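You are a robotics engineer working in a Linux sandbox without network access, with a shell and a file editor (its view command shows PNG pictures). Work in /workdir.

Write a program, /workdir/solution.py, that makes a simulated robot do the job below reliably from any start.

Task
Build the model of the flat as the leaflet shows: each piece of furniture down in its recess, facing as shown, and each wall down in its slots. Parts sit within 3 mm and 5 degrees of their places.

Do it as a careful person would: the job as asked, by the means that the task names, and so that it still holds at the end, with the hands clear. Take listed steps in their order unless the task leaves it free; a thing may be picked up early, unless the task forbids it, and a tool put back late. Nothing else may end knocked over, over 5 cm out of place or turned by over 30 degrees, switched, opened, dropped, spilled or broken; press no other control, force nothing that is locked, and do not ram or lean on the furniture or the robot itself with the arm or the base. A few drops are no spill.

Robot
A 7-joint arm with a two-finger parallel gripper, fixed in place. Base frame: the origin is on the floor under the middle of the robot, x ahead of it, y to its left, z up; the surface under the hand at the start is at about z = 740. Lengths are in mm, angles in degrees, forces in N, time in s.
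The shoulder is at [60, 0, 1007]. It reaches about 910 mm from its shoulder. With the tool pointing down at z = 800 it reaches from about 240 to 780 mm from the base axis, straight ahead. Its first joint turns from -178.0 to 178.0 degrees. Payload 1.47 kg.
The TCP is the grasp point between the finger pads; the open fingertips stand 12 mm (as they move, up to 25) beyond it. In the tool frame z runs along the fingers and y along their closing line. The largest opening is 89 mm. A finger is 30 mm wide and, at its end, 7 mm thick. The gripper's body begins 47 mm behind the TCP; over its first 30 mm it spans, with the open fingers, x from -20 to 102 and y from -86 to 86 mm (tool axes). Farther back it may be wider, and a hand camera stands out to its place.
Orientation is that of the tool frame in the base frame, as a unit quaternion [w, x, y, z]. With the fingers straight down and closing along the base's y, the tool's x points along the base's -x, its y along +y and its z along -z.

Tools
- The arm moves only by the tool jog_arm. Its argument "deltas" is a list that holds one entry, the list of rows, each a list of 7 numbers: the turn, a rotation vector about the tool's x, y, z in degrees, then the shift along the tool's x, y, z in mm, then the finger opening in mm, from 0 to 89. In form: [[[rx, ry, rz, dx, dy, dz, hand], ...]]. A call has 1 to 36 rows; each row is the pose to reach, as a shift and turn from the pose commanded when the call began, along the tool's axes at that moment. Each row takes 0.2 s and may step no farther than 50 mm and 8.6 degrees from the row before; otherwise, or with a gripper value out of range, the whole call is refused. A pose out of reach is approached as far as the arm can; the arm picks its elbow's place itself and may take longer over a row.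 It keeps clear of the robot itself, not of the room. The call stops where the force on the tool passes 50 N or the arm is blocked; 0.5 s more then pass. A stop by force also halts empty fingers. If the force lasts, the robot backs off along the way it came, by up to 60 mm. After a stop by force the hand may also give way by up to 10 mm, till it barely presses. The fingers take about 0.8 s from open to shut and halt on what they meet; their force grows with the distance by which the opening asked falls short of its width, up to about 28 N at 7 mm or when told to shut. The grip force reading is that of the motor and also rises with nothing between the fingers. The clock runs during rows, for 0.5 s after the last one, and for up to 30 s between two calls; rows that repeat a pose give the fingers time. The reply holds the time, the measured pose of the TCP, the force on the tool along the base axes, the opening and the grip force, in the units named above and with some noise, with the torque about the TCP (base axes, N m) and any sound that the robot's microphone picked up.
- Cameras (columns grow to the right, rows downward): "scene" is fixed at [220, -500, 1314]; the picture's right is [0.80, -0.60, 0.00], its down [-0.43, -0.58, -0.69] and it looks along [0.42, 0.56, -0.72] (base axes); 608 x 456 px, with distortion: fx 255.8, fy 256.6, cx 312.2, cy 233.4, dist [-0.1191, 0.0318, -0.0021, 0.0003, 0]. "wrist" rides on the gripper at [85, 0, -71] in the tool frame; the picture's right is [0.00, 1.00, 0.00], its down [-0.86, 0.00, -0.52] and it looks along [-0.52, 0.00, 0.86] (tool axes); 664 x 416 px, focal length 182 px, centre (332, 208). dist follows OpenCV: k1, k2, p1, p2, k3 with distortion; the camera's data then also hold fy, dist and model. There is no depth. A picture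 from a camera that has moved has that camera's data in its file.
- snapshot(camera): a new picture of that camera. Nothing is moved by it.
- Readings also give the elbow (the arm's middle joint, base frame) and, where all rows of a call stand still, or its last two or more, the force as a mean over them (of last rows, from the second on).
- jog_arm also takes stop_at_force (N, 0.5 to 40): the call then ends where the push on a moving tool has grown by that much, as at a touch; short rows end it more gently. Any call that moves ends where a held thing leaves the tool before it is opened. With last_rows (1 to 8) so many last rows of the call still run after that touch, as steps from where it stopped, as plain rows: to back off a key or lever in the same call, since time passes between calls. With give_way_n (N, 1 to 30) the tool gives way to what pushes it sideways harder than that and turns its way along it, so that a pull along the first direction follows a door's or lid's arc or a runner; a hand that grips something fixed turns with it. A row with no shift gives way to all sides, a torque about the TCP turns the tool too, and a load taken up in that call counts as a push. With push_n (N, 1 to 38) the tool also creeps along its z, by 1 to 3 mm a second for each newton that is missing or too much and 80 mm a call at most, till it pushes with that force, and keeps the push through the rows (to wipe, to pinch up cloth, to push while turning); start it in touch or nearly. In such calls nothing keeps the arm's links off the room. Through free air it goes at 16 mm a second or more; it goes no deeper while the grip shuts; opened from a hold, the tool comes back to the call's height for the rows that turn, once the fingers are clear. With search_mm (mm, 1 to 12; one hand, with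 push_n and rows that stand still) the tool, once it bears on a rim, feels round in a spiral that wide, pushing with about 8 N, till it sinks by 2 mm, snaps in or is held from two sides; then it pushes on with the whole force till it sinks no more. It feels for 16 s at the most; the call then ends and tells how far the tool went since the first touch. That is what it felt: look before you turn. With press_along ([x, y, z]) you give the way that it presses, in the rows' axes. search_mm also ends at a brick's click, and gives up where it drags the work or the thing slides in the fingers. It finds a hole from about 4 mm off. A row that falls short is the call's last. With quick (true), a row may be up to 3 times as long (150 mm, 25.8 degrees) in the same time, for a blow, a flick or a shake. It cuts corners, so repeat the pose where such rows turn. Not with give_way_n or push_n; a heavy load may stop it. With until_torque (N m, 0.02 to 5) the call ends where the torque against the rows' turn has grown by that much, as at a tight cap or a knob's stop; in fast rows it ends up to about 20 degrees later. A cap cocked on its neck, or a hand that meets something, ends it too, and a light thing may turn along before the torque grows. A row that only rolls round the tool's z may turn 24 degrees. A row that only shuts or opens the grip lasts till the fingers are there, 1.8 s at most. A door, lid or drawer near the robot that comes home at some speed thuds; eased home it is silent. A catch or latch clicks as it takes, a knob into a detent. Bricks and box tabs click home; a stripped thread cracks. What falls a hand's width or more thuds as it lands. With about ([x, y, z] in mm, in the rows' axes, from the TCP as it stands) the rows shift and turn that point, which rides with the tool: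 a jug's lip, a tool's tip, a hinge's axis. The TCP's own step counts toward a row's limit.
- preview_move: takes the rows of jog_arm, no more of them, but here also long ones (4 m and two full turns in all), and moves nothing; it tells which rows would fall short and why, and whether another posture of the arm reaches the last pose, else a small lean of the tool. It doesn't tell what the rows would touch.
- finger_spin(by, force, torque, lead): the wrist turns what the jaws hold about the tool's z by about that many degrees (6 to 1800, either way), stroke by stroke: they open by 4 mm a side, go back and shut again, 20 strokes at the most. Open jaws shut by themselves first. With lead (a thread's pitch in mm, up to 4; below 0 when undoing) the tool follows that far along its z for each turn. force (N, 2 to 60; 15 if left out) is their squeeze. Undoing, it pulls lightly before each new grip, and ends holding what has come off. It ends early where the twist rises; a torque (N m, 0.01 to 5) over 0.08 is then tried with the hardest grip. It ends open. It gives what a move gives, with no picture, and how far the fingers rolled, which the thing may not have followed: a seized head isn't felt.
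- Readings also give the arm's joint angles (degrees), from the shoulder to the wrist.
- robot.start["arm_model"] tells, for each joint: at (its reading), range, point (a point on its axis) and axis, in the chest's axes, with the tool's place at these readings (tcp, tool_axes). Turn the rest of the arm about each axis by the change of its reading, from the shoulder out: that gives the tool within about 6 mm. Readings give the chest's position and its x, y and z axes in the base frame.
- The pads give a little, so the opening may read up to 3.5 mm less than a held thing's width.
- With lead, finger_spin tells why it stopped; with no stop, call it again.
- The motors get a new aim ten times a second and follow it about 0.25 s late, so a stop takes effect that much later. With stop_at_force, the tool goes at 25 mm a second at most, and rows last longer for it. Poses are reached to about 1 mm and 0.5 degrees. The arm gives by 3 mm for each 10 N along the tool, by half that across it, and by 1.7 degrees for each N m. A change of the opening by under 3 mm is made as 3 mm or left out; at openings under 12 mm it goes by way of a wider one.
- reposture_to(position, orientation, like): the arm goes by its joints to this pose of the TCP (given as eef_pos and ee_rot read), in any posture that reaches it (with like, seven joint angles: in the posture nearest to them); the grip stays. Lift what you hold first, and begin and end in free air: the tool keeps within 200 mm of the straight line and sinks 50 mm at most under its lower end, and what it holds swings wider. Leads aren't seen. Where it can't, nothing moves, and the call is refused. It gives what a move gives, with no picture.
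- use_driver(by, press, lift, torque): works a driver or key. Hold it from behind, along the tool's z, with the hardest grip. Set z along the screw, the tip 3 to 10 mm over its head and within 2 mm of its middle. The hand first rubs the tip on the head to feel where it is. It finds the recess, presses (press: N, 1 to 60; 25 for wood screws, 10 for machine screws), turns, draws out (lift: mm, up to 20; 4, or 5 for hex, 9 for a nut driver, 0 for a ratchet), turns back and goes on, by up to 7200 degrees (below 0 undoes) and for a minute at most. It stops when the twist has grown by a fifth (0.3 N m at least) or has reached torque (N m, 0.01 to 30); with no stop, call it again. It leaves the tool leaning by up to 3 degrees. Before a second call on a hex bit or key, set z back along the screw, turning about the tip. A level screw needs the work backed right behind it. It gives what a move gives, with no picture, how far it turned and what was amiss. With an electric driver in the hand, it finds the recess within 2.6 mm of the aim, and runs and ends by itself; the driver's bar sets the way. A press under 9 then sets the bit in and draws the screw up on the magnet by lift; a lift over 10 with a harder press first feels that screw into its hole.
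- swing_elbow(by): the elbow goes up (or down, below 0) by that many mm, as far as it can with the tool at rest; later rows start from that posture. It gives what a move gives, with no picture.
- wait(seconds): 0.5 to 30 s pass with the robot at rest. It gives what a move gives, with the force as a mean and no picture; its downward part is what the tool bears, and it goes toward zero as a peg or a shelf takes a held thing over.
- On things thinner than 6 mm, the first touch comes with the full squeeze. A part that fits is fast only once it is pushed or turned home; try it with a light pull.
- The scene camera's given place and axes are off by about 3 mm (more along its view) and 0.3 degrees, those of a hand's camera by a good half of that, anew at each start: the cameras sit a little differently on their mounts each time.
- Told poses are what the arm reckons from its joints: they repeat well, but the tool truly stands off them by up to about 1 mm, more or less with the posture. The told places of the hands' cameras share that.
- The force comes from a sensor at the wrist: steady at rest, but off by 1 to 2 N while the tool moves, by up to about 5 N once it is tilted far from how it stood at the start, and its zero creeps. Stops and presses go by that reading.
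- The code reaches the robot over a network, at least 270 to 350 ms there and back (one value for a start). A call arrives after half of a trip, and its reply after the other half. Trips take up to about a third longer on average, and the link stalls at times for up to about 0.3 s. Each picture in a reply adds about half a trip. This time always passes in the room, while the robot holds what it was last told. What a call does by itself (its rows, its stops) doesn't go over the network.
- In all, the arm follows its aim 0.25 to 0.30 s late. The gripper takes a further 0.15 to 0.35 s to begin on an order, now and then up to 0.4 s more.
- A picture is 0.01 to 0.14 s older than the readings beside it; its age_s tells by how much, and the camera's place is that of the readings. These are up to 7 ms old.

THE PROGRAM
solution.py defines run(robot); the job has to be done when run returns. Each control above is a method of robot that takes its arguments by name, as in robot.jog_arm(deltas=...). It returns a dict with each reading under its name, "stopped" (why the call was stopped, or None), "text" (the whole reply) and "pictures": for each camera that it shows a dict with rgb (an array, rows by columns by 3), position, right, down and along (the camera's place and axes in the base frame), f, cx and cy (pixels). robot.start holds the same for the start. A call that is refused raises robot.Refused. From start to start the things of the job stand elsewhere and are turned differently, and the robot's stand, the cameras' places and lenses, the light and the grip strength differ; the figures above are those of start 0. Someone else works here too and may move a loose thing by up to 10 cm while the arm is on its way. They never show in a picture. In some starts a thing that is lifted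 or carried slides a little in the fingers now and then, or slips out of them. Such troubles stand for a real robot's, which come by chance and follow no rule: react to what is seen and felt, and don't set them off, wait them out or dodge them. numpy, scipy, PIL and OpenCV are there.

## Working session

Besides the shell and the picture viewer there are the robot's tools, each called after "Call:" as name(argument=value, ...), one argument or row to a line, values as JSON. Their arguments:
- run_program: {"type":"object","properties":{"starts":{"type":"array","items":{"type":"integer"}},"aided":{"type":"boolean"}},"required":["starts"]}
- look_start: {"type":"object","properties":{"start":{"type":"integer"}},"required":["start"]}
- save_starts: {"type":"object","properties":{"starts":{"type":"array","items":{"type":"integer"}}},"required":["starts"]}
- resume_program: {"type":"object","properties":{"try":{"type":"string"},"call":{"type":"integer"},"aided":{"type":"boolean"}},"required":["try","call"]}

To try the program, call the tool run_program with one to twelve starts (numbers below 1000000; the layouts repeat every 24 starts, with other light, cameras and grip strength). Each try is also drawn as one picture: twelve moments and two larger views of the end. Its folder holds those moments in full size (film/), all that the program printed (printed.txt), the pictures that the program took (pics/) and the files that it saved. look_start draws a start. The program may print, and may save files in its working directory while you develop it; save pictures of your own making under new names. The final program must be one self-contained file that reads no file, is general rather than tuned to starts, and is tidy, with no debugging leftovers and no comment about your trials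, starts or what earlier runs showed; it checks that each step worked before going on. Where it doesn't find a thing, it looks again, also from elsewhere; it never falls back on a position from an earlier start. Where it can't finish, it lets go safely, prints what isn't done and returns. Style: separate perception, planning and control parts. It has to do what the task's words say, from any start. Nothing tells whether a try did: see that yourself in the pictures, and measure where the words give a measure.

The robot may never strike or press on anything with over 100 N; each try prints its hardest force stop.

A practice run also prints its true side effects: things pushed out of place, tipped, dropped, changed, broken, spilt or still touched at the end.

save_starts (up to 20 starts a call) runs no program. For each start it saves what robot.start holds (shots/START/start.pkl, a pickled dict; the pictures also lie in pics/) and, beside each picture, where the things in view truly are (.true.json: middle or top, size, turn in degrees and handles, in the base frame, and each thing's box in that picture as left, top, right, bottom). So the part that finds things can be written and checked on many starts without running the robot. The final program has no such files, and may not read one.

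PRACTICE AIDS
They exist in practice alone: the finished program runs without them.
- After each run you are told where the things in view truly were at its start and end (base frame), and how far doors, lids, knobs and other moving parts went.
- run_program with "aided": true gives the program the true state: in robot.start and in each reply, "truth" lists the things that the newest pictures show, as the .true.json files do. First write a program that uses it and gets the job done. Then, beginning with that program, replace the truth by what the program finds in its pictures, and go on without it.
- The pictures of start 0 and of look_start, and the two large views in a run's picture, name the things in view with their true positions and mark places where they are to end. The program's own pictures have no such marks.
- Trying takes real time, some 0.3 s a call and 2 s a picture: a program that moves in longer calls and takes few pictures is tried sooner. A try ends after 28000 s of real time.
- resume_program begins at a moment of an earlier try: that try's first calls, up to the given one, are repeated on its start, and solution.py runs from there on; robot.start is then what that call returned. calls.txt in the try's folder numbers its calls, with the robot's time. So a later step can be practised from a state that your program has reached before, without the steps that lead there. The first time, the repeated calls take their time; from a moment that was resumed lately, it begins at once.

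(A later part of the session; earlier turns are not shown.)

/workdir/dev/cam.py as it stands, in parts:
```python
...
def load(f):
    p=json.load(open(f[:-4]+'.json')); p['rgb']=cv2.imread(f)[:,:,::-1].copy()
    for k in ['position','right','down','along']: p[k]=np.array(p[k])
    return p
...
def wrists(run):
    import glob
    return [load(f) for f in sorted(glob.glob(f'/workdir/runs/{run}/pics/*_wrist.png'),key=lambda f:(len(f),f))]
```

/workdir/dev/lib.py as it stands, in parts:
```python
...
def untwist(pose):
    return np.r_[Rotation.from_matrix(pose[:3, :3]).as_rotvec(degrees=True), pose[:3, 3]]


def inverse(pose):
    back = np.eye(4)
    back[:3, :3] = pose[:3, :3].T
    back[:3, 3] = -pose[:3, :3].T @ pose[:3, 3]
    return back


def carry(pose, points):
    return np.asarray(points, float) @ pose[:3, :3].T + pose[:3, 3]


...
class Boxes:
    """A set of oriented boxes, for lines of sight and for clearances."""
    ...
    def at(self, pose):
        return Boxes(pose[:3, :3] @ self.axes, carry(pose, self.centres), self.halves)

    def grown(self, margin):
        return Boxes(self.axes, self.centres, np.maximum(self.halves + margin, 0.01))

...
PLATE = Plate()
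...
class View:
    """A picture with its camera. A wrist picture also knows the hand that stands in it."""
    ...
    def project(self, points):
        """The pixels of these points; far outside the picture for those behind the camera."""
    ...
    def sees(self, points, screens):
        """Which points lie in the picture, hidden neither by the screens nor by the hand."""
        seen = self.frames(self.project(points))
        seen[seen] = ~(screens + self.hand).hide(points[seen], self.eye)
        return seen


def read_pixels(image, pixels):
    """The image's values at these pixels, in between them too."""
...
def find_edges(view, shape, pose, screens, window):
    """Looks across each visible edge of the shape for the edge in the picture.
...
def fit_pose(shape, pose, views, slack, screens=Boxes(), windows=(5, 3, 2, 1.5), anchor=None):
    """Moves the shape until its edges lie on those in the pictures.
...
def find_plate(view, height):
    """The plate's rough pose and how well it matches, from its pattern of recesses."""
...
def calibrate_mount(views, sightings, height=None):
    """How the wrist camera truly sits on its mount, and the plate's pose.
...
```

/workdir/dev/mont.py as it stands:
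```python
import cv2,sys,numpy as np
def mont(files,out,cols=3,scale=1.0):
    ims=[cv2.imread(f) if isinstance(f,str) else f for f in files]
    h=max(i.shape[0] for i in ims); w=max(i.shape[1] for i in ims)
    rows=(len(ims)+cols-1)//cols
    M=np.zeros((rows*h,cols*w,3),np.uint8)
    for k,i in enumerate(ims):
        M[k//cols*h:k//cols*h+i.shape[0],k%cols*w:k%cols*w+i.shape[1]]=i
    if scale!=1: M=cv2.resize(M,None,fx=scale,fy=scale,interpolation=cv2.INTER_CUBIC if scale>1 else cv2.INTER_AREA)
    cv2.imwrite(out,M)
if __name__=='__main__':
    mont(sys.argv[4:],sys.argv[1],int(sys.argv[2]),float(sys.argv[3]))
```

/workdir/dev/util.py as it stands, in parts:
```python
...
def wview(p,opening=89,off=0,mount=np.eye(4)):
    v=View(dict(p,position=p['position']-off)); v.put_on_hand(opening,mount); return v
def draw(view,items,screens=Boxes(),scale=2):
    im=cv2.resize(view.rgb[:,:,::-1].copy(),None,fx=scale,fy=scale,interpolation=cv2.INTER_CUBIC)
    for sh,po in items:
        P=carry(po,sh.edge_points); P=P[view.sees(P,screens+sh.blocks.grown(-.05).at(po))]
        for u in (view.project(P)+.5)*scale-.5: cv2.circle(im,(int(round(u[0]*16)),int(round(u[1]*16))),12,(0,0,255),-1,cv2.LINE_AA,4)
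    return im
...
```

Call:
run_program(
  starts=[25,26,31,35,41,44,45,46],
)

```text
start 25: the program ran to its end; ended at 47 s after 31 calls; force stops 0; side effects: none; picture: runs/013_start25/film.png
truly, at the start (base frame, mm): model sofa middle [305.0, 166.0, 757.0], turned 152.0 degrees; model coffee table middle [682.0, 117.0, 751.0], turned -157.0 degrees; model tv unit middle [441.0, 130.0, 765.0], turned -102.0 degrees; model bed middle [609.0, 36.0, 760.0], turned -16.0 degrees; model bathtub middle [510.0, -22.0, 754.0], turned 83.0 degrees; model washstand middle [699.0, 443.0, 760.0], turned -161.0 degrees; model desk middle [552.0, 138.0, 765.0], turned -121.0 degrees; model kitchen island middle [512.0, 270.0, 761.0], turned -145.0 degrees; model kitchen counter middle [709.0, 274.0, 761.0], turned -128.0 degrees; model larder middle [489.0, 513.0, 783.0], turned 91.0 degrees; model wardrobe middle [595.0, 324.0, 781.0], turned -170.0 degrees; model long inner wall middle [187.0, 651.0, 798.0], turned 33.0 degrees; model short inner wall middle [209.0, 618.0, 798.0], turned 33.0 degrees; model entrance wall middle [144.0, 719.0, 798.0], turned 33.0 degrees; model side wall middle [165.0, 685.0, 798.0], turned 33.0 degrees; model back wall middle [100.0, 786.0, 798.0], turned 33.0 degrees
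truly, at the end (base frame, mm): model sofa middle [305.0, 166.0, 757.0], turned 152.0 degrees; model coffee table middle [682.0, 117.0, 751.0], turned -157.0 degrees; model tv unit middle [441.0, 130.0, 765.0], turned -102.0 degrees; model bed middle [609.0, 36.0, 760.0], turned -16.0 degrees; model bathtub middle [510.0, -22.0, 754.0], turned 83.0 degrees; model washstand middle [699.0, 443.0, 760.0], turned -161.0 degrees; model desk middle [552.0, 138.0, 765.0], turned -121.0 degrees; model kitchen island middle [512.0, 270.0, 761.0], turned -145.0 degrees; model kitchen counter middle [709.0, 274.0, 761.0], turned -128.0 degrees; model larder middle [489.0, 513.0, 783.0], turned 91.0 degrees; model wardrobe middle [595.0, 324.0, 781.0], turned -170.0 degrees; model long inner wall middle [187.0, 651.0, 798.0], turned 33.0 degrees; model short inner wall middle [209.0, 618.0, 798.0], turned 33.0 degrees; model entrance wall middle [144.0, 719.0, 798.0], turned 33.0 degrees; model side wall middle [165.0, 685.0, 798.0], turned 33.0 degrees; model back wall middle [100.0, 786.0, 798.0], turned 33.0 degrees
True 0.95
[-0.81, -0.41, 0.09]

start 26: the program ran to its end; ended at 48 s after 31 calls; force stops 0; side effects: none; picture: runs/013_start26/film.png
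truly, at the start (base frame, mm): model sofa middle [505.0, 155.0, 757.0], turned -161.0 degrees; model coffee table middle [800.0, 180.0, 751.0], turned 140.0 degrees; model tv unit middle [597.0, 45.0, 765.0], turned -79.0 degrees; model bed middle [422.0, 72.0, 760.0], turned -86.0 degrees; model bathtub middle [623.0, -97.0, 754.0], turned 1.0 degrees; model washstand middle [721.0, 272.0, 760.0], turned -167.0 degrees; model desk middle [510.0, 5.0, 765.0], turned -78.0 degrees; model kitchen island middle [657.0, 362.0, 761.0], turned 117.0 degrees; model kitchen counter middle [655.0, 104.0, 761.0], turned 152.0 degrees; model larder middle [720.0, 403.0, 783.0], turned 150.0 degrees; model wardrobe middle [595.0, 199.0, 781.0], turned -87.0 degrees; model long inner wall middle [176.0, 549.0, 798.0], turned 48.0 degrees; model short inner wall middle [206.0, 523.0, 798.0], turned 48.0 degrees; model entrance wall middle [117.0, 603.0, 798.0], turned 48.0 degrees; model side wall middle [146.0, 576.0, 798.0], turned 48.0 degrees; model back wall middle [57.0, 656.0, 798.0], turned 48.0 degrees
truly, at the end (base frame, mm): model sofa middle [505.0, 155.0, 757.0], turned -161.0 degrees; model coffee table middle [800.0, 180.0, 751.0], turned 140.0 degrees; model tv unit middle [597.0, 45.0, 765.0], turned -79.0 degrees; model bed middle [422.0, 72.0, 760.0], turned -86.0 degrees; model bathtub middle [623.0, -97.0, 754.0], turned 1.0 degrees; model washstand middle [721.0, 272.0, 760.0], turned -167.0 degrees; model desk middle [510.0, 5.0, 765.0], turned -78.0 degrees; model kitchen island middle [657.0, 362.0, 761.0], turned 117.0 degrees; model kitchen counter middle [655.0, 104.0, 761.0], turned 152.0 degrees; model larder middle [720.0, 403.0, 783.0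], turned 150.0 degrees; model wardrobe middle [595.0, 199.0, 781.0], turned -87.0 degrees; model long inner wall middle [176.0, 549.0, 798.0], turned 48.0 degrees; model short inner wall middle [206.0, 523.0, 798.0], turned 48.0 degrees; model entrance wall middle [117.0, 603.0, 798.0], turned 48.0 degrees; model side wall middle [146.0, 576.0, 798.0], turned 48.0 degrees; model back wall middle [57.0, 656.0, 798.0], turned 48.0 degrees
True 0.96
[0.71, -0.83, -0.19]

start 31: the program ran to its end; ended at 49 s after 31 calls; force stops 0; side effects: none; picture: runs/013_start31/film.png
truly, at the start (base frame, mm): model sofa middle [510.0, 95.0, 757.0], turned 24.0 degrees; model coffee table middle [746.0, 130.0, 751.0], turned 104.0 degrees; model tv unit middle [704.0, 71.0, 765.0], turned -162.0 degrees; model bed middle [614.0, 164.0, 760.0], turned 42.0 degrees; model bathtub middle [824.0, -19.0, 754.0], turned 83.0 degrees; model washstand middle [718.0, 343.0, 760.0], turned -19.0 degrees; model desk middle [758.0, 14.0, 765.0], turned 59.0 degrees; model kitchen island middle [372.0, 168.0, 761.0], turned -31.0 degrees; model kitchen counter middle [819.0, 245.0, 761.0], turned -153.0 degrees; model larder middle [697.0, 247.0, 783.0], turned -81.0 degrees; model wardrobe middle [792.0, 72.0, 781.0], turned -123.0 degrees; model long inner wall middle [256.0, 576.0, 798.0], turned 48.0 degrees; model short inner wall middle [286.0, 550.0, 798.0], turned 48.0 degrees; model entrance wall middle [196.0, 629.0, 798.0], turned 48.0 degrees; model side wall middle [226.0, 603.0, 798.0], turned 48.0 degrees; model back wall middle [136.0, 682.0, 798.0], turned 48.0 degrees
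truly, at the end (base frame, mm): model sofa middle [510.0, 95.0, 757.0], turned 24.0 degrees; model coffee table middle [746.0, 130.0, 751.0], turned 104.0 degrees; model tv unit middle [704.0, 71.0, 765.0], turned -162.0 degrees; model bed middle [614.0, 164.0, 760.0], turned 42.0 degrees; model bathtub middle [824.0, -19.0, 754.0], turned 83.0 degrees; model washstand middle [718.0, 343.0, 760.0], turned -19.0 degrees; model desk middle [758.0, 14.0, 765.0], turned 59.0 degrees; model kitchen island middle [372.0, 168.0, 761.0], turned -31.0 degrees; model kitchen counter middle [819.0, 245.0, 761.0], turned -153.0 degrees; model larder middle [697.0, 247.0, 783.0], turned -81.0 degrees; model wardrobe middle [792.0, 72.0, 781.0], turned -123.0 degrees; model long inner wall middle [256.0, 576.0, 798.0], turned 48.0 degrees; model short inner wall middle [286.0, 550.0, 798.0], turned 48.0 degrees; model entrance wall middle [196.0, 629.0, 798.0], turned 48.0 degrees; model side wall middle [226.0, 603.0, 798.0], turned 48.0 degrees; model back wall middle [136.0, 682.0, 798.0], turned 48.0 degrees
True 0.94
[0.98, 0.38, 0.0]

start 35: the program ran to its end; ended at 50 s after 31 calls; force stops 0; side effects: none; picture: runs/013_start35/film.png
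truly, at the start (base frame, mm): model sofa middle [449.0, -194.0, 757.0], turned 115.0 degrees; model coffee table middle [615.0, -261.0, 751.0], turned -157.0 degrees; model tv unit middle [577.0, -132.0, 765.0], turned 53.0 degrees; model bed middle [709.0, -188.0, 760.0], turned 52.0 degrees; model bathtub middle [361.0, -277.0, 754.0], turned 92.0 degrees; model washstand middle [403.0, -386.0, 760.0], turned 116.0 degrees; model desk middle [717.0, -62.0, 765.0], turned 3.0 degrees; model kitchen island middle [686.0, -362.0, 761.0], turned 7.0 degrees; model kitchen counter middle [363.0, -160.0, 761.0], turned 84.0 degrees; model larder middle [527.0, -403.0, 783.0], turned 80.0 degrees; model wardrobe middle [452.0, -322.0, 781.0], turned -127.0 degrees; model long inner wall middle [506.0, 398.0, 798.0], turned -2.0 degrees; model short inner wall middle [504.0, 358.0, 798.0], turned -2.0 degrees; model entrance wall middle [508.0, 478.0, 798.0], turned -2.0 degrees; model side wall middle [507.0, 438.0, 798.0], turned -2.0 degrees; model back wall middle [510.0, 558.0, 798.0], turned -2.0 degrees
truly, at the end (base frame, mm): model sofa middle [449.0, -194.0, 757.0], turned 115.0 degrees; model coffee table middle [615.0, -261.0, 751.0], turned -157.0 degrees; model tv unit middle [577.0, -132.0, 765.0], turned 53.0 degrees; model bed middle [709.0, -188.0, 760.0], turned 52.0 degrees; model bathtub middle [361.0, -277.0, 754.0], turned 92.0 degrees; model washstand middle [403.0, -386.0, 760.0], turned 116.0 degrees; model desk middle [717.0, -62.0, 765.0], turned 3.0 degrees; model kitchen island middle [686.0, -362.0, 761.0], turned 7.0 degrees; model kitchen counter middle [363.0, -160.0, 761.0], turned 84.0 degrees; model larder middle [527.0,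 -403.0, 783.0], turned 80.0 degrees; model wardrobe middle [452.0, -322.0, 781.0], turned -127.0 degrees; model long inner wall middle [506.0, 398.0, 798.0], turned -2.0 degrees; model short inner wall middle [504.0, 358.0, 798.0], turned -2.0 degrees; model entrance wall middle [508.0, 478.0, 798.0], turned -2.0 degrees; model side wall middle [507.0, 438.0, 798.0], turned -2.0 degrees; model back wall middle [510.0, 558.0, 798.0], turned -2.0 degrees
True 0.94
[0.13, -0.78, 0.22]

start 41: the program ran to its end; ended at 49 s after 31 calls; force stops 0; side effects: none; picture: runs/013_start41/film.png
truly, at the start (base frame, mm): model sofa middle [729.0, 167.0, 757.0], turned 126.0 degrees; model coffee table middle [583.0, 417.0, 751.0], turned -7.0 degrees; model tv unit middle [700.0, -69.0, 765.0], turned 104.0 degrees; model bed middle [536.0, 20.0, 760.0], turned -89.0 degrees; model bathtub middle [891.0, 155.0, 754.0], turned -97.0 degrees; model washstand middle [781.0, 60.0, 760.0], turned 72.0 degrees; model desk middle [610.0, -110.0, 765.0], turned -98.0 degrees; model kitchen island middle [591.0, 203.0, 761.0], turned 41.0 degrees; model kitchen counter middle [661.0, 336.0, 761.0], turned 136.0 degrees; model larder middle [756.0, 255.0, 783.0], turned 93.0 degrees; model wardrobe middle [710.0, 32.0, 781.0], turned -53.0 degrees; model long inner wall middle [244.0, 559.0, 798.0], turned 56.0 degrees; model short inner wall middle [277.0, 537.0, 798.0], turned 56.0 degrees; model entrance wall middle [178.0, 604.0, 798.0], turned 56.0 degrees; model side wall middle [211.0, 582.0, 798.0], turned 56.0 degrees; model back wall middle [112.0, 649.0, 798.0], turned 56.0 degrees
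truly, at the end (base frame, mm): model sofa middle [729.0, 167.0, 757.0], turned 126.0 degrees; model coffee table middle [583.0, 417.0, 751.0], turned -7.0 degrees; model tv unit middle [700.0, -69.0, 765.0], turned 104.0 degrees; model bed middle [536.0, 20.0, 760.0], turned -89.0 degrees; model bathtub middle [891.0, 155.0, 754.0], turned -97.0 degrees; model washstand middle [781.0, 60.0, 760.0], turned 72.0 degrees; model desk middle [610.0, -110.0, 765.0], turned -98.0 degrees; model kitchen island middle [591.0, 203.0, 761.0], turned 41.0 degrees; model kitchen counter middle [661.0, 336.0, 761.0], turned 136.0 degrees; model larder middle [756.0, 255.0, 783.0], turned 93.0 degrees; model wardrobe middle [710.0, 32.0, 781.0], turned -53.0 degrees; model long inner wall middle [244.0, 559.0, 798.0], turned 56.0 degrees; model short inner wall middle [277.0, 537.0, 798.0], turned 56.0 degrees; model entrance wall middle [178.0, 604.0, 798.0], turned 56.0 degrees; model side wall middle [211.0, 582.0, 798.0], turned 56.0 degrees; model back wall middle [112.0, 649.0, 798.0], turned 56.0 degrees
True 0.96
[0.89, -0.13, -0.08]

start 44: the program ran to its end; ended at 47 s after 31 calls; force stops 0; side effects: none; picture: runs/013_start44/film.png
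truly, at the start (base frame, mm): model sofa middle [470.0, -388.0, 757.0], turned -110.0 degrees; model coffee table middle [301.0, -530.0, 751.0], turned -27.0 degrees; model tv unit middle [376.0, -579.0, 765.0], turned 145.0 degrees; model bed middle [332.0, -390.0, 760.0], turned 98.0 degrees; model bathtub middle [335.0, -461.0, 754.0], turned 10.0 degrees; model washstand middle [584.0, -372.0, 760.0], turned 126.0 degrees; model desk middle [554.0, -282.0, 765.0], turned -178.0 degrees; model kitchen island middle [724.0, -418.0, 761.0], turned 15.0 degrees; model kitchen counter middle [534.0, -372.0, 761.0], turned -88.0 degrees; model larder middle [355.0, -279.0, 783.0], turned 157.0 degrees; model wardrobe middle [561.0, -490.0, 781.0], turned -12.0 degrees; model long inner wall middle [558.0, 237.0, 798.0], turned 21.0 degrees; model short inner wall middle [572.0, 200.0, 798.0], turned 21.0 degrees; model entrance wall middle [529.0, 312.0, 798.0], turned 21.0 degrees; model side wall middle [544.0, 275.0, 798.0], turned 21.0 degrees; model back wall middle [501.0, 387.0, 798.0], turned 21.0 degrees
truly, at the end (base frame, mm): model sofa middle [470.0, -388.0, 757.0], turned -110.0 degrees; model coffee table middle [301.0, -530.0, 751.0], turned -27.0 degrees; model tv unit middle [376.0, -579.0, 765.0], turned 145.0 degrees; model bed middle [332.0, -390.0, 760.0], turned 98.0 degrees; model bathtub middle [335.0, -461.0, 754.0], turned 10.0 degrees; model washstand middle [584.0, -372.0, 760.0], turned 126.0 degrees; model desk middle [554.0, -282.0, 765.0], turned -178.0 degrees; model kitchen island middle [724.0, -418.0, 761.0], turned 15.0 degrees; model kitchen counter middle [534.0, -372.0, 761.0], turned -88.0 degrees; model larder middle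 [355.0, -279.0, 783.0], turned 157.0 degrees; model wardrobe middle [561.0, -490.0, 781.0], turned -12.0 degrees; model long inner wall middle [558.0, 237.0, 798.0], turned 21.0 degrees; model short inner wall middle [572.0, 200.0, 798.0], turned 21.0 degrees; model entrance wall middle [529.0, 312.0, 798.0], turned 21.0 degrees; model side wall middle [544.0, 275.0, 798.0], turned 21.0 degrees; model back wall middle [501.0, 387.0, 798.0], turned 21.0 degrees
True 0.96
[0.24, -0.63, 0.15]

start 45: the program ran to its end; ended at 49 s after 31 calls; force stops 0; side effects: none; picture: runs/013_start45/film.png
truly, at the start (base frame, mm): model sofa middle [431.0, 92.0, 757.0], turned 117.0 degrees; model coffee table middle [742.0, 214.0, 751.0], turned 154.0 degrees; model tv unit middle [683.0, -36.0, 765.0], turned -52.0 degrees; model bed middle [713.0, 281.0, 760.0], turned -51.0 degrees; model bathtub middle [562.0, 52.0, 754.0], turned 120.0 degrees; model washstand middle [720.0, 79.0, 760.0], turned -82.0 degrees; model desk middle [534.0, 151.0, 765.0], turned -178.0 degrees; model kitchen island middle [593.0, 235.0, 761.0], turned 166.0 degrees; model kitchen counter middle [798.0, 144.0, 761.0], turned -132.0 degrees; model larder middle [749.0, 397.0, 783.0], turned 44.0 degrees; model wardrobe middle [604.0, 433.0, 781.0], turned 170.0 degrees; model long inner wall middle [218.0, 627.0, 798.0], turned 64.0 degrees; model short inner wall middle [254.0, 610.0, 798.0], turned 64.0 degrees; model entrance wall middle [146.0, 662.0, 798.0], turned 64.0 degrees; model side wall middle [182.0, 645.0, 798.0], turned 64.0 degrees; model back wall middle [74.0, 697.0, 798.0], turned 64.0 degrees
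truly, at the end (base frame, mm): model sofa middle [431.0, 92.0, 757.0], turned 117.0 degrees; model coffee table middle [742.0, 214.0, 751.0], turned 154.0 degrees; model tv unit middle [683.0, -36.0, 765.0], turned -52.0 degrees; model bed middle [713.0, 281.0, 760.0], turned -51.0 degrees; model bathtub middle [562.0, 52.0, 754.0], turned 120.0 degrees; model washstand middle [720.0, 79.0, 760.0], turned -82.0 degrees; model desk middle [534.0, 151.0, 765.0], turned -178.0 degrees; model kitchen island middle [593.0, 235.0, 761.0], turned 166.0 degrees; model kitchen counter middle [798.0, 144.0, 761.0], turned -132.0 degrees; model larder middle [749.0, 397.0, 783.0], turned 44.0 degrees; model wardrobe middle [604.0, 433.0, 781.0], turned 170.0 degrees; model long inner wall middle [218.0, 627.0, 798.0], turned 64.0 degrees; model short inner wall middle [254.0, 610.0, 798.0], turned 64.0 degrees; model entrance wall middle [146.0, 662.0, 798.0], turned 64.0 degrees; model side wall middle [182.0, 645.0, 798.0], turned 64.0 degrees; model back wall middle [74.0, 697.0, 798.0], turned 64.0 degrees
True 0.96
[-0.66, -0.9, 0.01]

start 46: the program ran to its end; ended at 48 s after 31 calls; force stops 0; side effects: none; picture: runs/013_start46/film.png
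truly, at the start (base frame, mm): model sofa middle [577.0, 191.0, 757.0], turned 38.0 degrees; model coffee table middle [740.0, 356.0, 751.0], turned 162.0 degrees; model tv unit middle [459.0, 145.0, 765.0], turned 28.0 degrees; model bed middle [527.0, -2.0, 760.0], turned -67.0 degrees; model bathtub middle [670.0, -6.0, 754.0], turned -162.0 degrees; model washstand middle [482.0, 86.0, 760.0], turned 112.0 degrees; model desk middle [590.0, -89.0, 765.0], turned 48.0 degrees; model kitchen island middle [656.0, 342.0, 761.0], turned -35.0 degrees; model kitchen counter middle [802.0, 255.0, 761.0], turned 55.0 degrees; model larder middle [734.0, 67.0, 783.0], turned -32.0 degrees; model wardrobe middle [550.0, 455.0, 781.0], turned -116.0 degrees; model long inner wall middle [221.0, 603.0, 798.0], turned 54.0 degrees; model short inner wall middle [253.0, 580.0, 798.0], turned 54.0 degrees; model entrance wall middle [155.0, 650.0, 798.0], turned 54.0 degrees; model side wall middle [188.0, 626.0, 798.0], turned 54.0 degrees; model back wall middle [90.0, 696.0, 798.0], turned 54.0 degrees
truly, at the end (base frame, mm): model sofa middle [577.0, 191.0, 757.0], turned 38.0 degrees; model coffee table middle [740.0, 356.0, 751.0], turned 162.0 degrees; model tv unit middle [459.0, 145.0, 765.0], turned 28.0 degrees; model bed middle [527.0, -2.0, 760.0], turned -67.0 degrees; model bathtub middle [670.0, -6.0, 754.0], turned -162.0 degrees; model washstand middle [482.0, 86.0, 760.0], turned 112.0 degrees; model desk middle [590.0, -89.0, 765.0], turned 48.0 degrees; model kitchen island middle [656.0, 342.0, 761.0], turned -35.0 degrees; model kitchen counter middle [802.0, 255.0, 761.0], turned 55.0 degrees; model larder middle [734.0, 67.0, 783.0], turned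 -32.0 degrees; model wardrobe middle [550.0, 455.0, 781.0], turned -116.0 degrees; model long inner wall middle [221.0, 603.0, 798.0], turned 54.0 degrees; model short inner wall middle [253.0, 580.0, 798.0], turned 54.0 degrees; model entrance wall middle [155.0, 650.0, 798.0], turned 54.0 degrees; model side wall middle [188.0, 626.0, 798.0], turned 54.0 degrees; model back wall middle [90.0, 696.0, 798.0], turned 54.0 degrees
True 0.97
[-0.56, -0.93, 0.01]
```

```bash
cd /workdir; ls runs | tail -9; ls runs/013_start25/pics
```

```text
012_start9
013_start25
013_start26
013_start31
013_start35
013_start41
013_start44
013_start45
013_start46
000_scene.json
000_scene.png
000_wrist.json
000_wrist.png
005_wrist.json
005_wrist.png
009_wrist.json
009_wrist.png
012_wrist.json
012_wrist.png
016_wrist.json
016_wrist.png
020_wrist.json
020_wrist.png
024_wrist.json
024_wrist.png
028_wrist.json
028_wrist.png
031_wrist.json
031_wrist.png
035_wrist.json
035_wrist.png
038_wrist.json
038_wrist.png
```

```bash
cd /workdir && python3 dev/mont.py dev/m1.png 3 0.85 runs/013_start31/pics/000_scene.png runs/013_start31/pics/*_wrist.png
```

```text
(no output)
```

View /workdir/dev/m1.png

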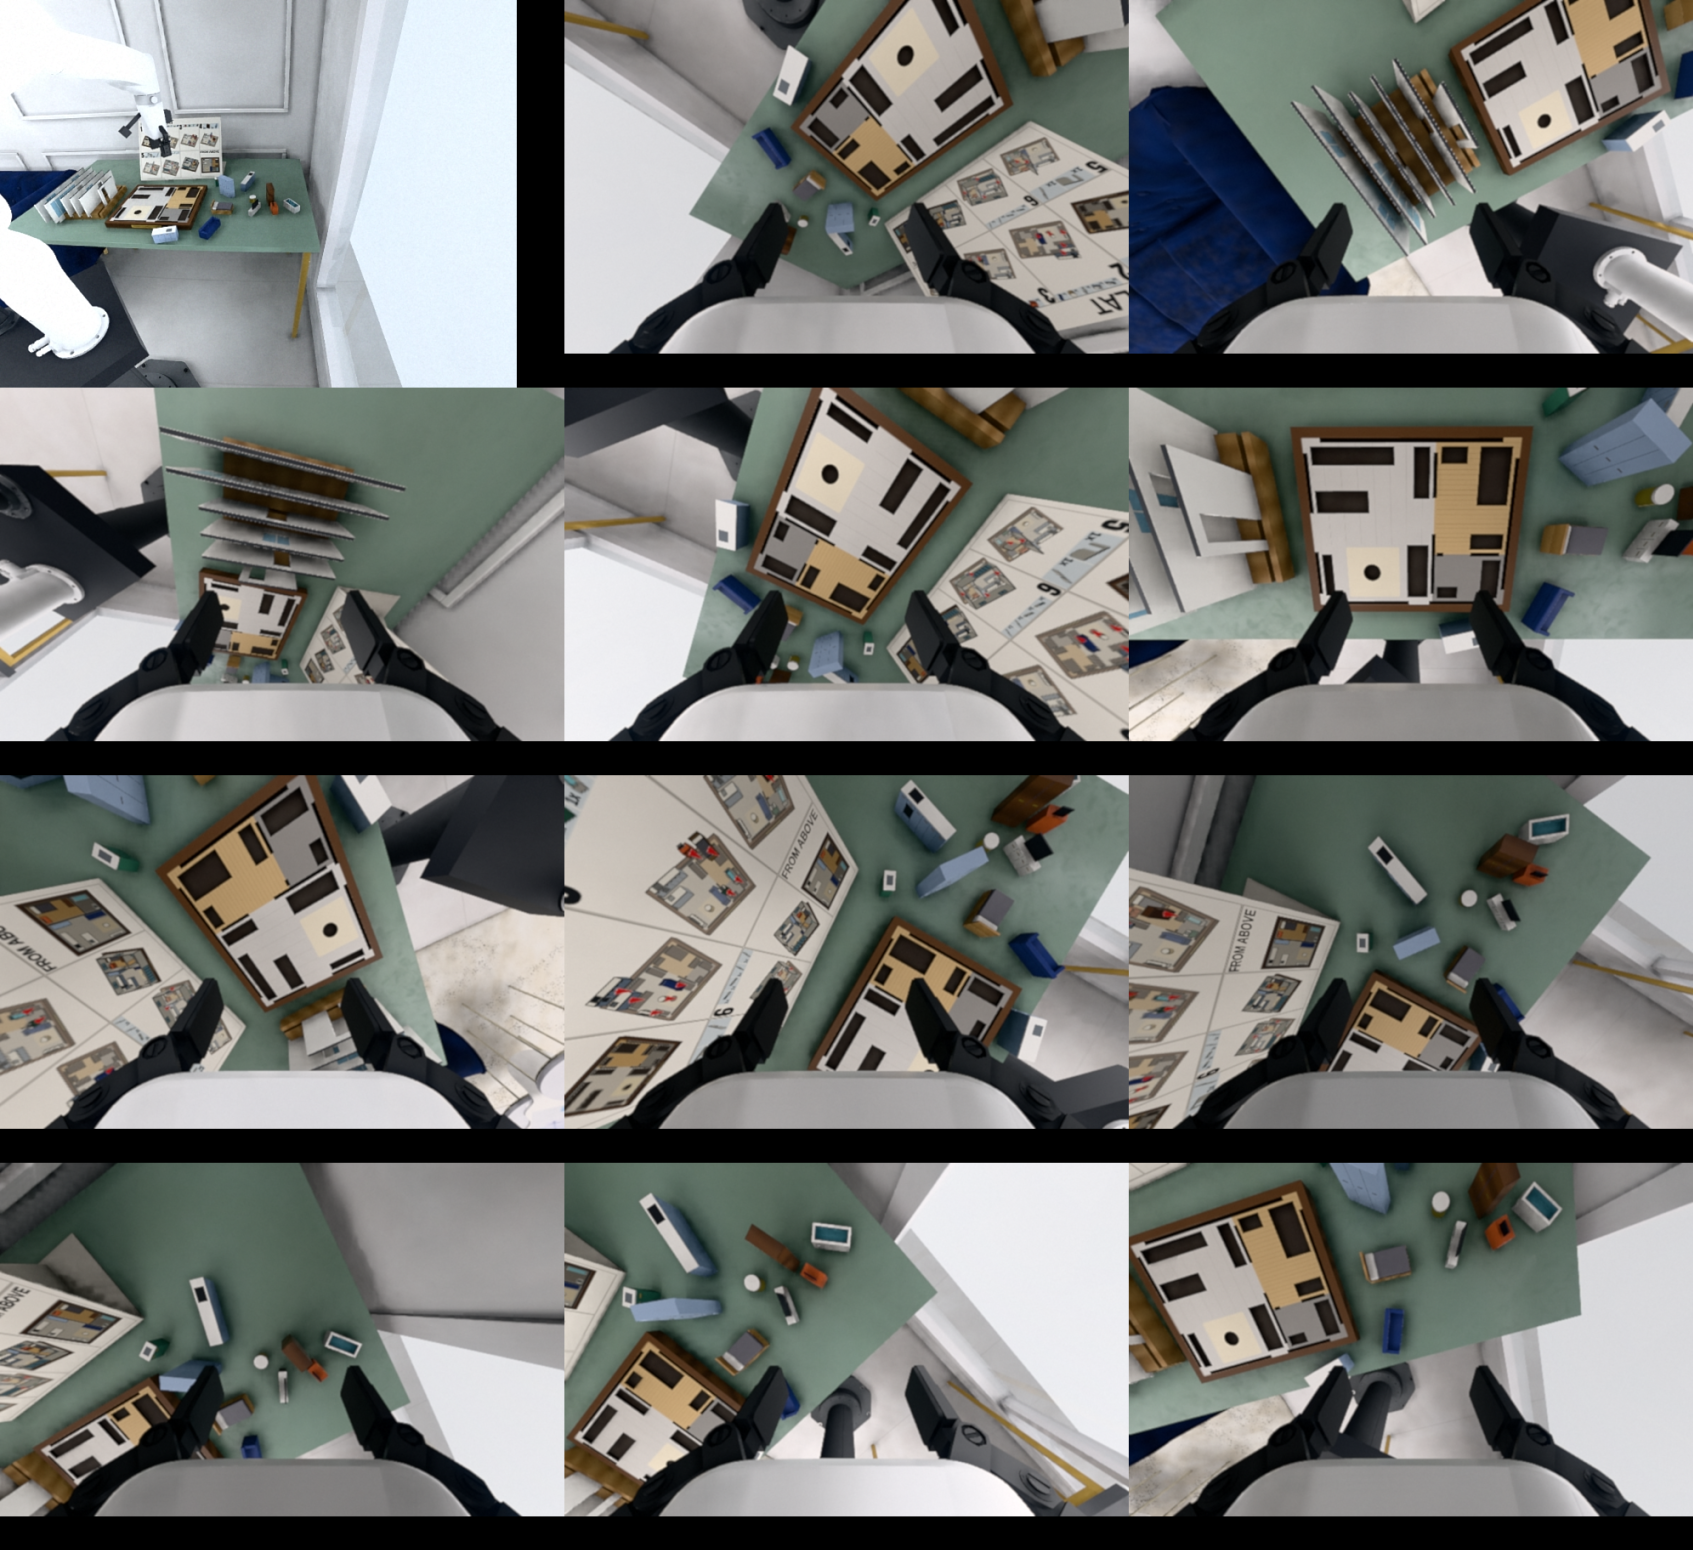

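```bash
cd /workdir && cat >> dev/util.py <<'EOF'
import re,os
def load_survey(run):
    f=f'/workdir/runs/{run}/survey.pkl'
    if os.path.exists(f): return pickle.load(open(f,'rb'))
    txt=open(f'/workdir/runs/{run}/printed.txt').read().strip().split('\n')
    off=np.array(json.loads(txt[-1]))
    V=[wview(p,89,off) for p in cam.wrists(run)]
    sc=View(cam.load(f'/workdir/runs/{run}/pics/000_scene.png'))
    _,P0=find_plate(sc,766)
    P0=fit_pose(PLATE,P0,V[3:6],[.01,.01,3,8,8,.01],windows=(8,6,4,2)).pose
    vs=[];ss=[]
    for v in V:
        ft=fit_pose(PLATE,P0,[v],[1,1,1,5,5,5],windows=(5,3,2,1.5))
        if ft.count>300 and ft.share>.8: vs.append(v);ss.append(inverse(v.pose)@ft.pose)
    M,P=calibrate_mount(vs,ss,766)
    res=np.array([untwist(inverse(P)@v.told@M@s) for v,s in zip(vs,ss)])
    M2,P2=calibrate_mount(vs,ss,None)
    print(run,len(vs),untwist(M),untwist(P)[2:5],'rms',res.std(0),'free z',round(P2[2,3],2))
    for v in V: v.pose=v.told@M
    pickle.dump((V,sc,P),open(f,'wb')); return V,sc,P
RUNS=sorted(os.path.basename(d) for d in glob.glob('/workdir/runs/013_*'))
def layout(run): return int(run.split('start')[1])%24
EOF
cat > dev/t2.py <<'EOF'
from util import *
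ims=[]
for run in RUNS:
    V,sc,P=load_survey(run)
    xs=np.arange(-800,800,3.);ys=np.arange(520,-330,-3.)
    X=carry(P,np.stack([*np.meshgrid(xs,ys),np.full((len(ys),len(xs)),-26)],-1))
    st=[]
    for v in V:
        ok=v.sees(X.reshape(-1,3),Boxes()).reshape(X.shape[:2])
        im=read_pixels(v.rgb,v.project(X)).astype('f4'); im[~ok]=np.nan; st.append(im)
    im=np.nan_to_num(np.nanmedian(st,0)).astype('u1')[:,:,::-1].copy()
    for x in range(-700,800,100):
        for y in range(-300,600,100): cv2.drawMarker(im,(int((x+800)/3),int((520-y)/3)),(0,0,255) if x or y else (255,0,255),0,4)
    ims.append(im)
mont(ims,'dev/m1.png',3)
EOF
python3 dev/t2.py 2>/dev/null
```

```text
013_start25 1 [ 0.09  0.06  0.01  0.   -0.31  2.57] [-44.98 332.34 399.54] rms [0. 0. 0. 0. 0. 0.] free z 768.72
013_start26 9 [ 0.06  0.06 -0.04 -0.3   0.06  2.28] [-44.94 366.75 366.85] rms [0.07 0.06 0.02 0.34 0.13 0.21] free z 766.74
```

View /workdir/dev/m1.png

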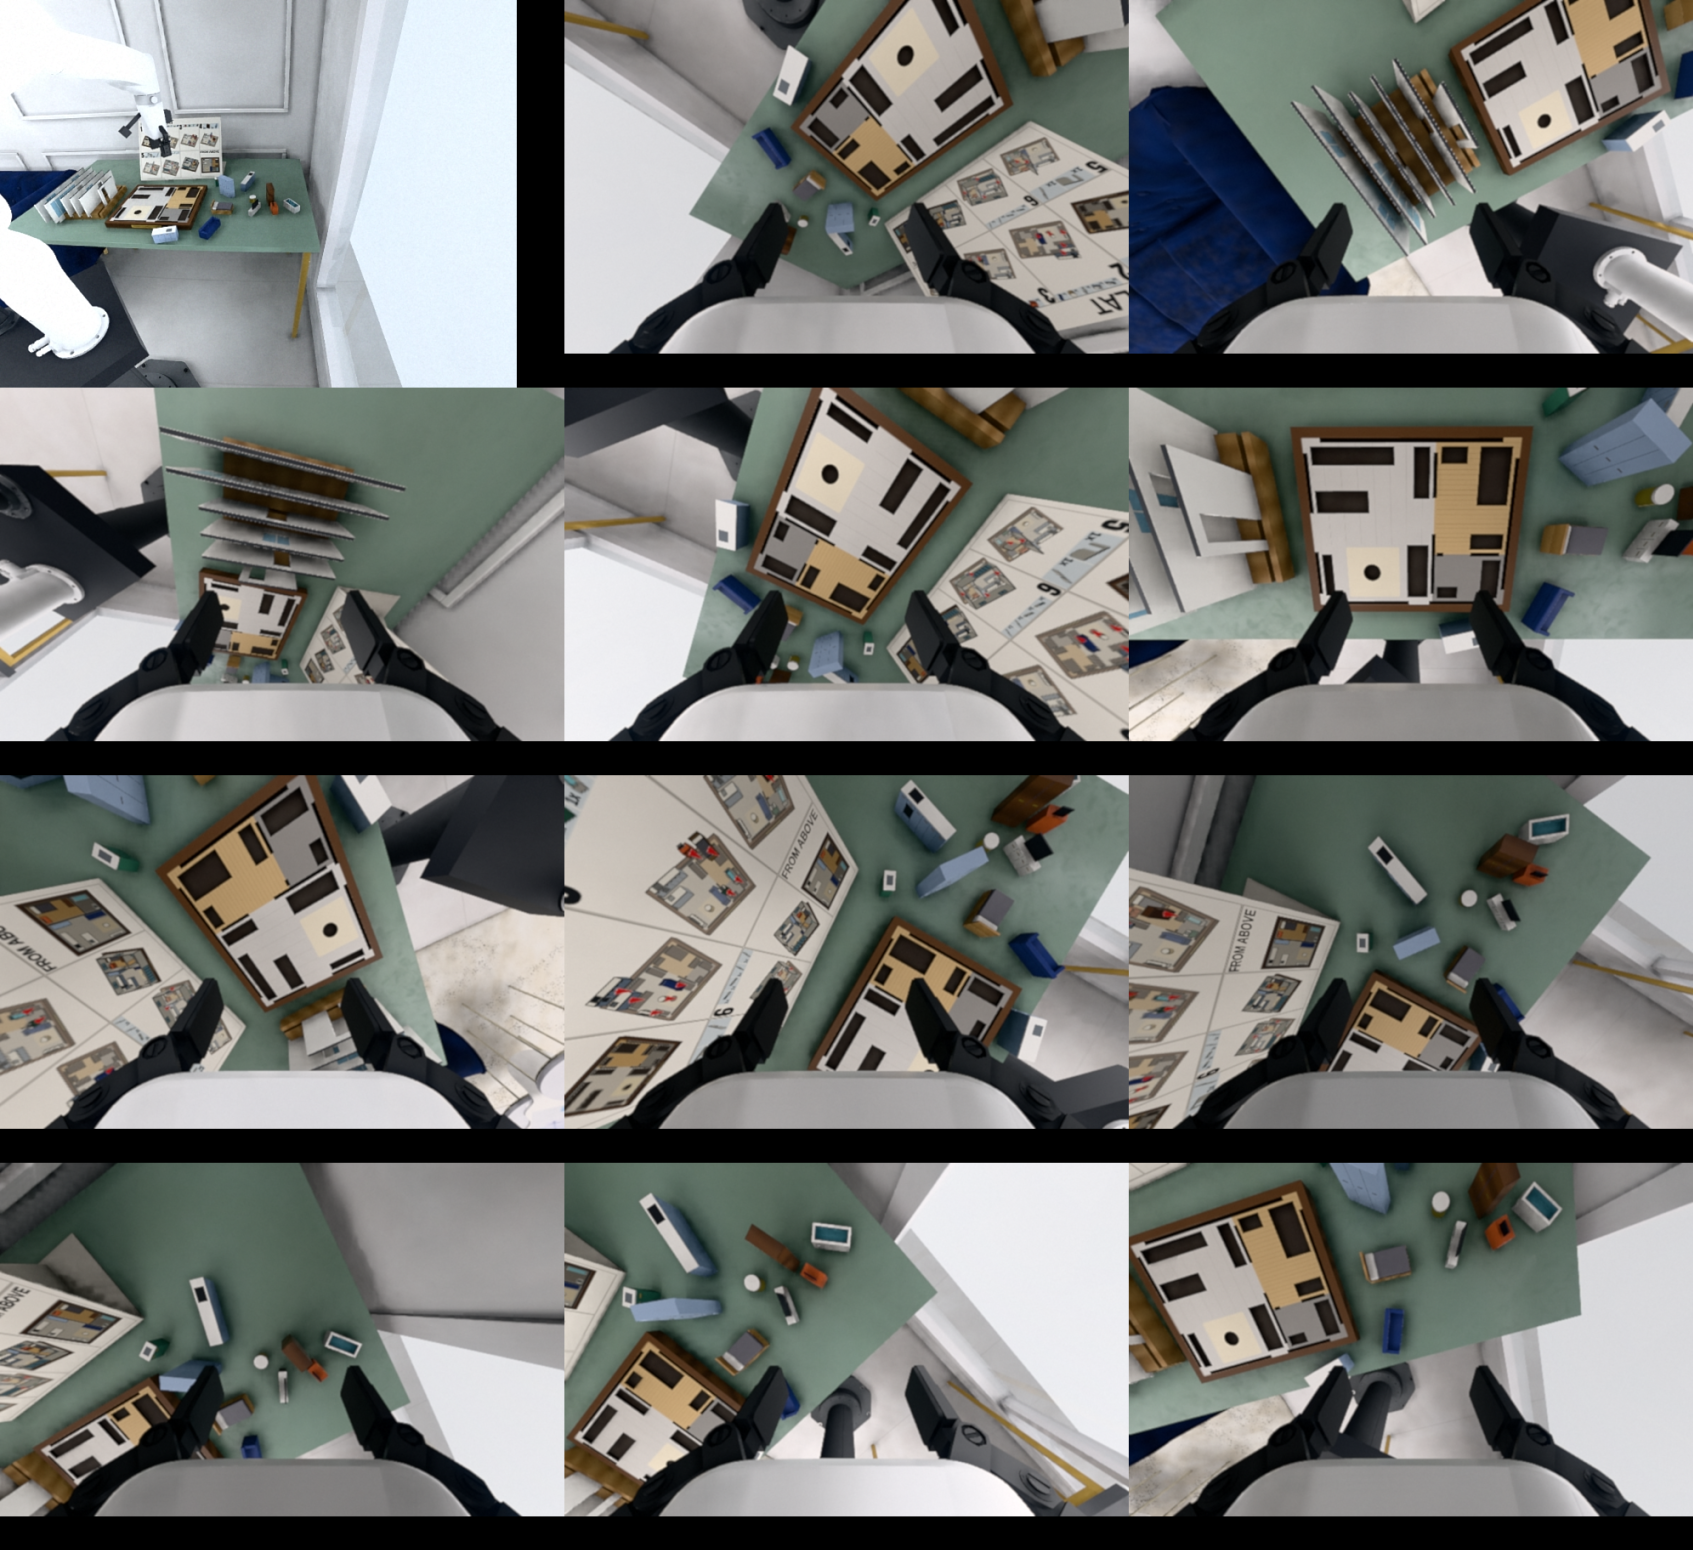

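```bash
cd /workdir && cat > dev/t3.py <<'EOF'
from util import *
for run in RUNS[:4]:
    txt=open(f'/workdir/runs/{run}/printed.txt').read().strip().split('\n')
    V=[wview(p,89,np.array(json.loads(txt[-1]))) for p in cam.wrists(run)]
    sc=View(cam.load(f'/workdir/runs/{run}/pics/000_scene.png'))
    _,P0=find_plate(sc,766)
    print(run,untwist(P0))
    for v in V[1:6]:
        m,P1=find_plate(v,766)
        ft=fit_pose(PLATE,P0,[v],[1,1,3,8,8,5],windows=(8,5,3,2,1.5))
        f2=fit_pose(PLATE,P0,[v],[1,1,3,8,8,5],windows=(4,3,2,1.5))
        print('  ',round(m,2),untwist(P1)[2:5],ft.count,round(ft.share,2),untwist(inverse(P0)@ft.pose),round(f2.share,2),untwist(inverse(P0)@f2.pose))
EOF
python3 dev/t3.py
```

```text
013_start25 [  0.   0. -45. 330. 400. 766.]
   0.9 [-45. 335. 400.] 607 0.75 [ 0.2   0.05 -0.01 -0.35  2.89  4.18] 0.77 [-0.    0.01 -0.06 -0.18  2.93  3.72]
   0.59 [-45. 335. 400.] 545 0.67 [ 0.05 -0.37  0.03 -4.11  1.8   5.29] 0.67 [ 0.06 -0.36  0.04 -4.12  1.8   5.29]
   0.96 [-45. 330. 400.] 802 0.67 [ 0.1   0.16  0.05 -0.78  0.59  3.31] 0.67 [ 0.1   0.16  0.05 -0.78  0.58  3.31]
   0.92 [-45. 330. 400.] 764 0.68 [-0.17  0.1   0.1   0.86  2.68  2.81] 0.69 [-0.14  0.04  0.09  0.74  2.66  2.81]
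   0.96 [-45. 330. 400.] 794 0.68 [ 0.03 -0.09 -0.01  1.17  0.4   3.42] 0.67 [ 0.03 -0.13 -0.01  1.12  0.41  3.43]
013_start26 [  0.   0. -45. 365. 365. 766.]
   0.89 [-45. 365. 365.] 686 1.0 [ 0.01  0.18  0.04 -0.76  2.46  1.83] 1.0 [ 0.01  0.18  0.04 -0.76  2.46  1.83]
   0.76 [-45. 370. 365.] 582 1.0 [-0.   -0.01  0.02 -1.46  1.95  2.45] 1.0 [-0.   -0.01  0.02 -1.46  1.95  2.45]
   0.92 [-45. 365. 365.] 802 1.0 [ 0.16 -0.06  0.   -0.73  2.21  2.13] 1.0 [ 0.16 -0.06  0.   -0.73  2.21  2.13]
   0.88 [-45. 365. 365.] 763 1.0 [ 0.04  0.08 -0.02 -0.07  2.96  2.42] 1.0 [ 0.04  0.08 -0.02 -0.07  2.96  2.42]
   0.92 [-45. 365. 365.] 793 1.0 [0.17 0.17 0.01 0.38 2.31 2.46] 1.0 [0.17 0.17 0.   0.38 2.31 2.46]
013_start31 [  0.   0. -45. 435. 365. 766.]
   0.89 [-45. 440. 365.] 681 0.72 [ 0.19  0.3   0.15 -2.68  3.97  3.23] 0.72 [ 0.19  0.29  0.15 -2.68  3.97  3.23]
   0.76 [-45. 435. 370.] 569 0.7 [-0.01 -0.23 -0.1  -3.93  3.02  2.68] 0.7 [ 0.01 -0.2  -0.08 -4.14  2.94  2.85]
   0.96 [-45. 435. 365.] 802 0.65 [ 0.17  0.37  0.09 -0.16  1.66  3.15] 0.65 [ 0.17  0.36  0.09 -0.17  1.65  3.15]
   0.91 [-45. 435. 370.] 763 0.67 [0.07 0.43 0.16 0.13 2.7  2.43] 0.67 [0.08 0.42 0.15 0.11 2.69 2.44]
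   0.95 [-45. 435. 365.] 802 0.69 [0.27 0.22 0.1  0.61 2.04 3.06] 0.66 [0.23 0.11 0.1  0.46 2.08 3.09]
013_start35 [ -0.  -0. -90. 520. 100. 766.]
   0.9 [-90. 515. 100.] 630 0.75 [ 0.25  0.12 -0.06 -1.57 -2.97  3.  ] 0.75 [ 0.22  0.12 -0.07 -1.54 -2.96  2.95]
   0.59 [-90. 520. 100.] 553 0.67 [ 0.05 -0.29 -0.03 -3.35 -0.56  4.43] 0.67 [ 0.06 -0.28 -0.03 -3.37 -0.56  4.43]
   0.97 [-90. 520. 100.] 802 0.66 [ 0.12  0.18 -0.05  0.47 -0.95  2.39] 0.66 [ 0.11  0.19 -0.04  0.48 -0.93  2.39]
   0.91 [-90. 515. 100.] 759 0.67 [-0.11  0.17  0.03  1.97 -2.37  1.67] 0.67 [-0.08  0.09  0.01  1.83 -2.39  1.67]
   0.95 [-90. 515. 100.] 792 0.67 [ 0.04 -0.16 -0.07 -1.02 -2.73  2.49] 0.68 [ 0.05 -0.05 -0.06 -0.88 -2.73  2.43]
```

```bash
cd /workdir && cat > dev/t4.py <<'EOF'
from util import *
import lib
ims=[]
for run in RUNS:
    txt=open(f'/workdir/runs/{run}/printed.txt').read().strip().split('\n')
    V=[wview(p,89,np.array(json.loads(txt[-1]))) for p in cam.wrists(run)]
    _,P0=find_plate(V[3],766)
    v=V[3]; raw=v.rgb.copy(); out=[]
    for g in (1,1.6,2.2):
        v.rgb=(255*(raw/255.)**g).astype('f4')
        ft=fit_pose(PLATE,P0,[v],[1,1,3,8,8,5],windows=(8,5,3,2,1.5))
        pts,nr,px,w=find_edges(v,PLATE,ft.pose,Boxes(),2)
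        seen=v.sees(carry(ft.pose,PLATE.edge_points),PLATE.blocks.grown(-.05).at(ft.pose))
        L=v.project(carry(ft.pose,pts+.1*PLATE.edge_light[seen]))-v.project(carry(ft.pose,pts))
        r=((px-v.project(carry(ft.pose,pts)))*nr).sum(1)*np.sign((L*nr).sum(1))
        out.append((round(ft.share,2),round(np.median(r),2),round(r.std(),2),round(ft.pose[2,3],1)))
    print(run,[tuple(map(float,o)) for o in out])
    v.rgb=raw
    ims.append(draw(v,[(PLATE,ft.pose)],scale=4)[400:800,1100:1600])
mont(ims[:4],'dev/m1.png',2)
EOF
python3 dev/t4.py
```

```text
013_start25 [(0.67, -0.27, 0.45, 769.3), (1.0, -0.17, 0.12, 767.9), (1.0, -0.02, 0.07, 767.5)]
013_start26 [(1.0, -0.09, 0.06, 768.1), (1.0, 0.01, 0.06, 768.0), (1.0, 0.06, 0.07, 768.0)]
013_start31 [(0.65, -0.27, 0.51, 769.2), (1.0, -0.18, 0.17, 767.7), (1.0, -0.04, 0.08, 767.1)]
013_start35 [(0.66, -0.28, 0.46, 768.4), (1.0, -0.18, 0.13, 767.0), (1.0, -0.02, 0.08, 766.5)]
013_start41 [(0.66, -0.27, 0.47, 770.0), (1.0, -0.19, 0.14, 768.6), (1.0, -0.03, 0.07, 768.1)]
013_start44 [(1.0, -0.06, 0.07, 768.3), (1.0, 0.02, 0.08, 768.2), (1.0, 0.06, 0.09, 768.2)]
013_start45 [(0.7, -0.28, 0.42, 771.6), (1.0, -0.18, 0.11, 770.3), (1.0, -0.03, 0.07, 769.9)]
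013_start46 [(1.0, -0.06, 0.06, 764.4), (1.0, 0.01, 0.06, 764.4), (1.0, 0.04, 0.06, 764.3)]
```

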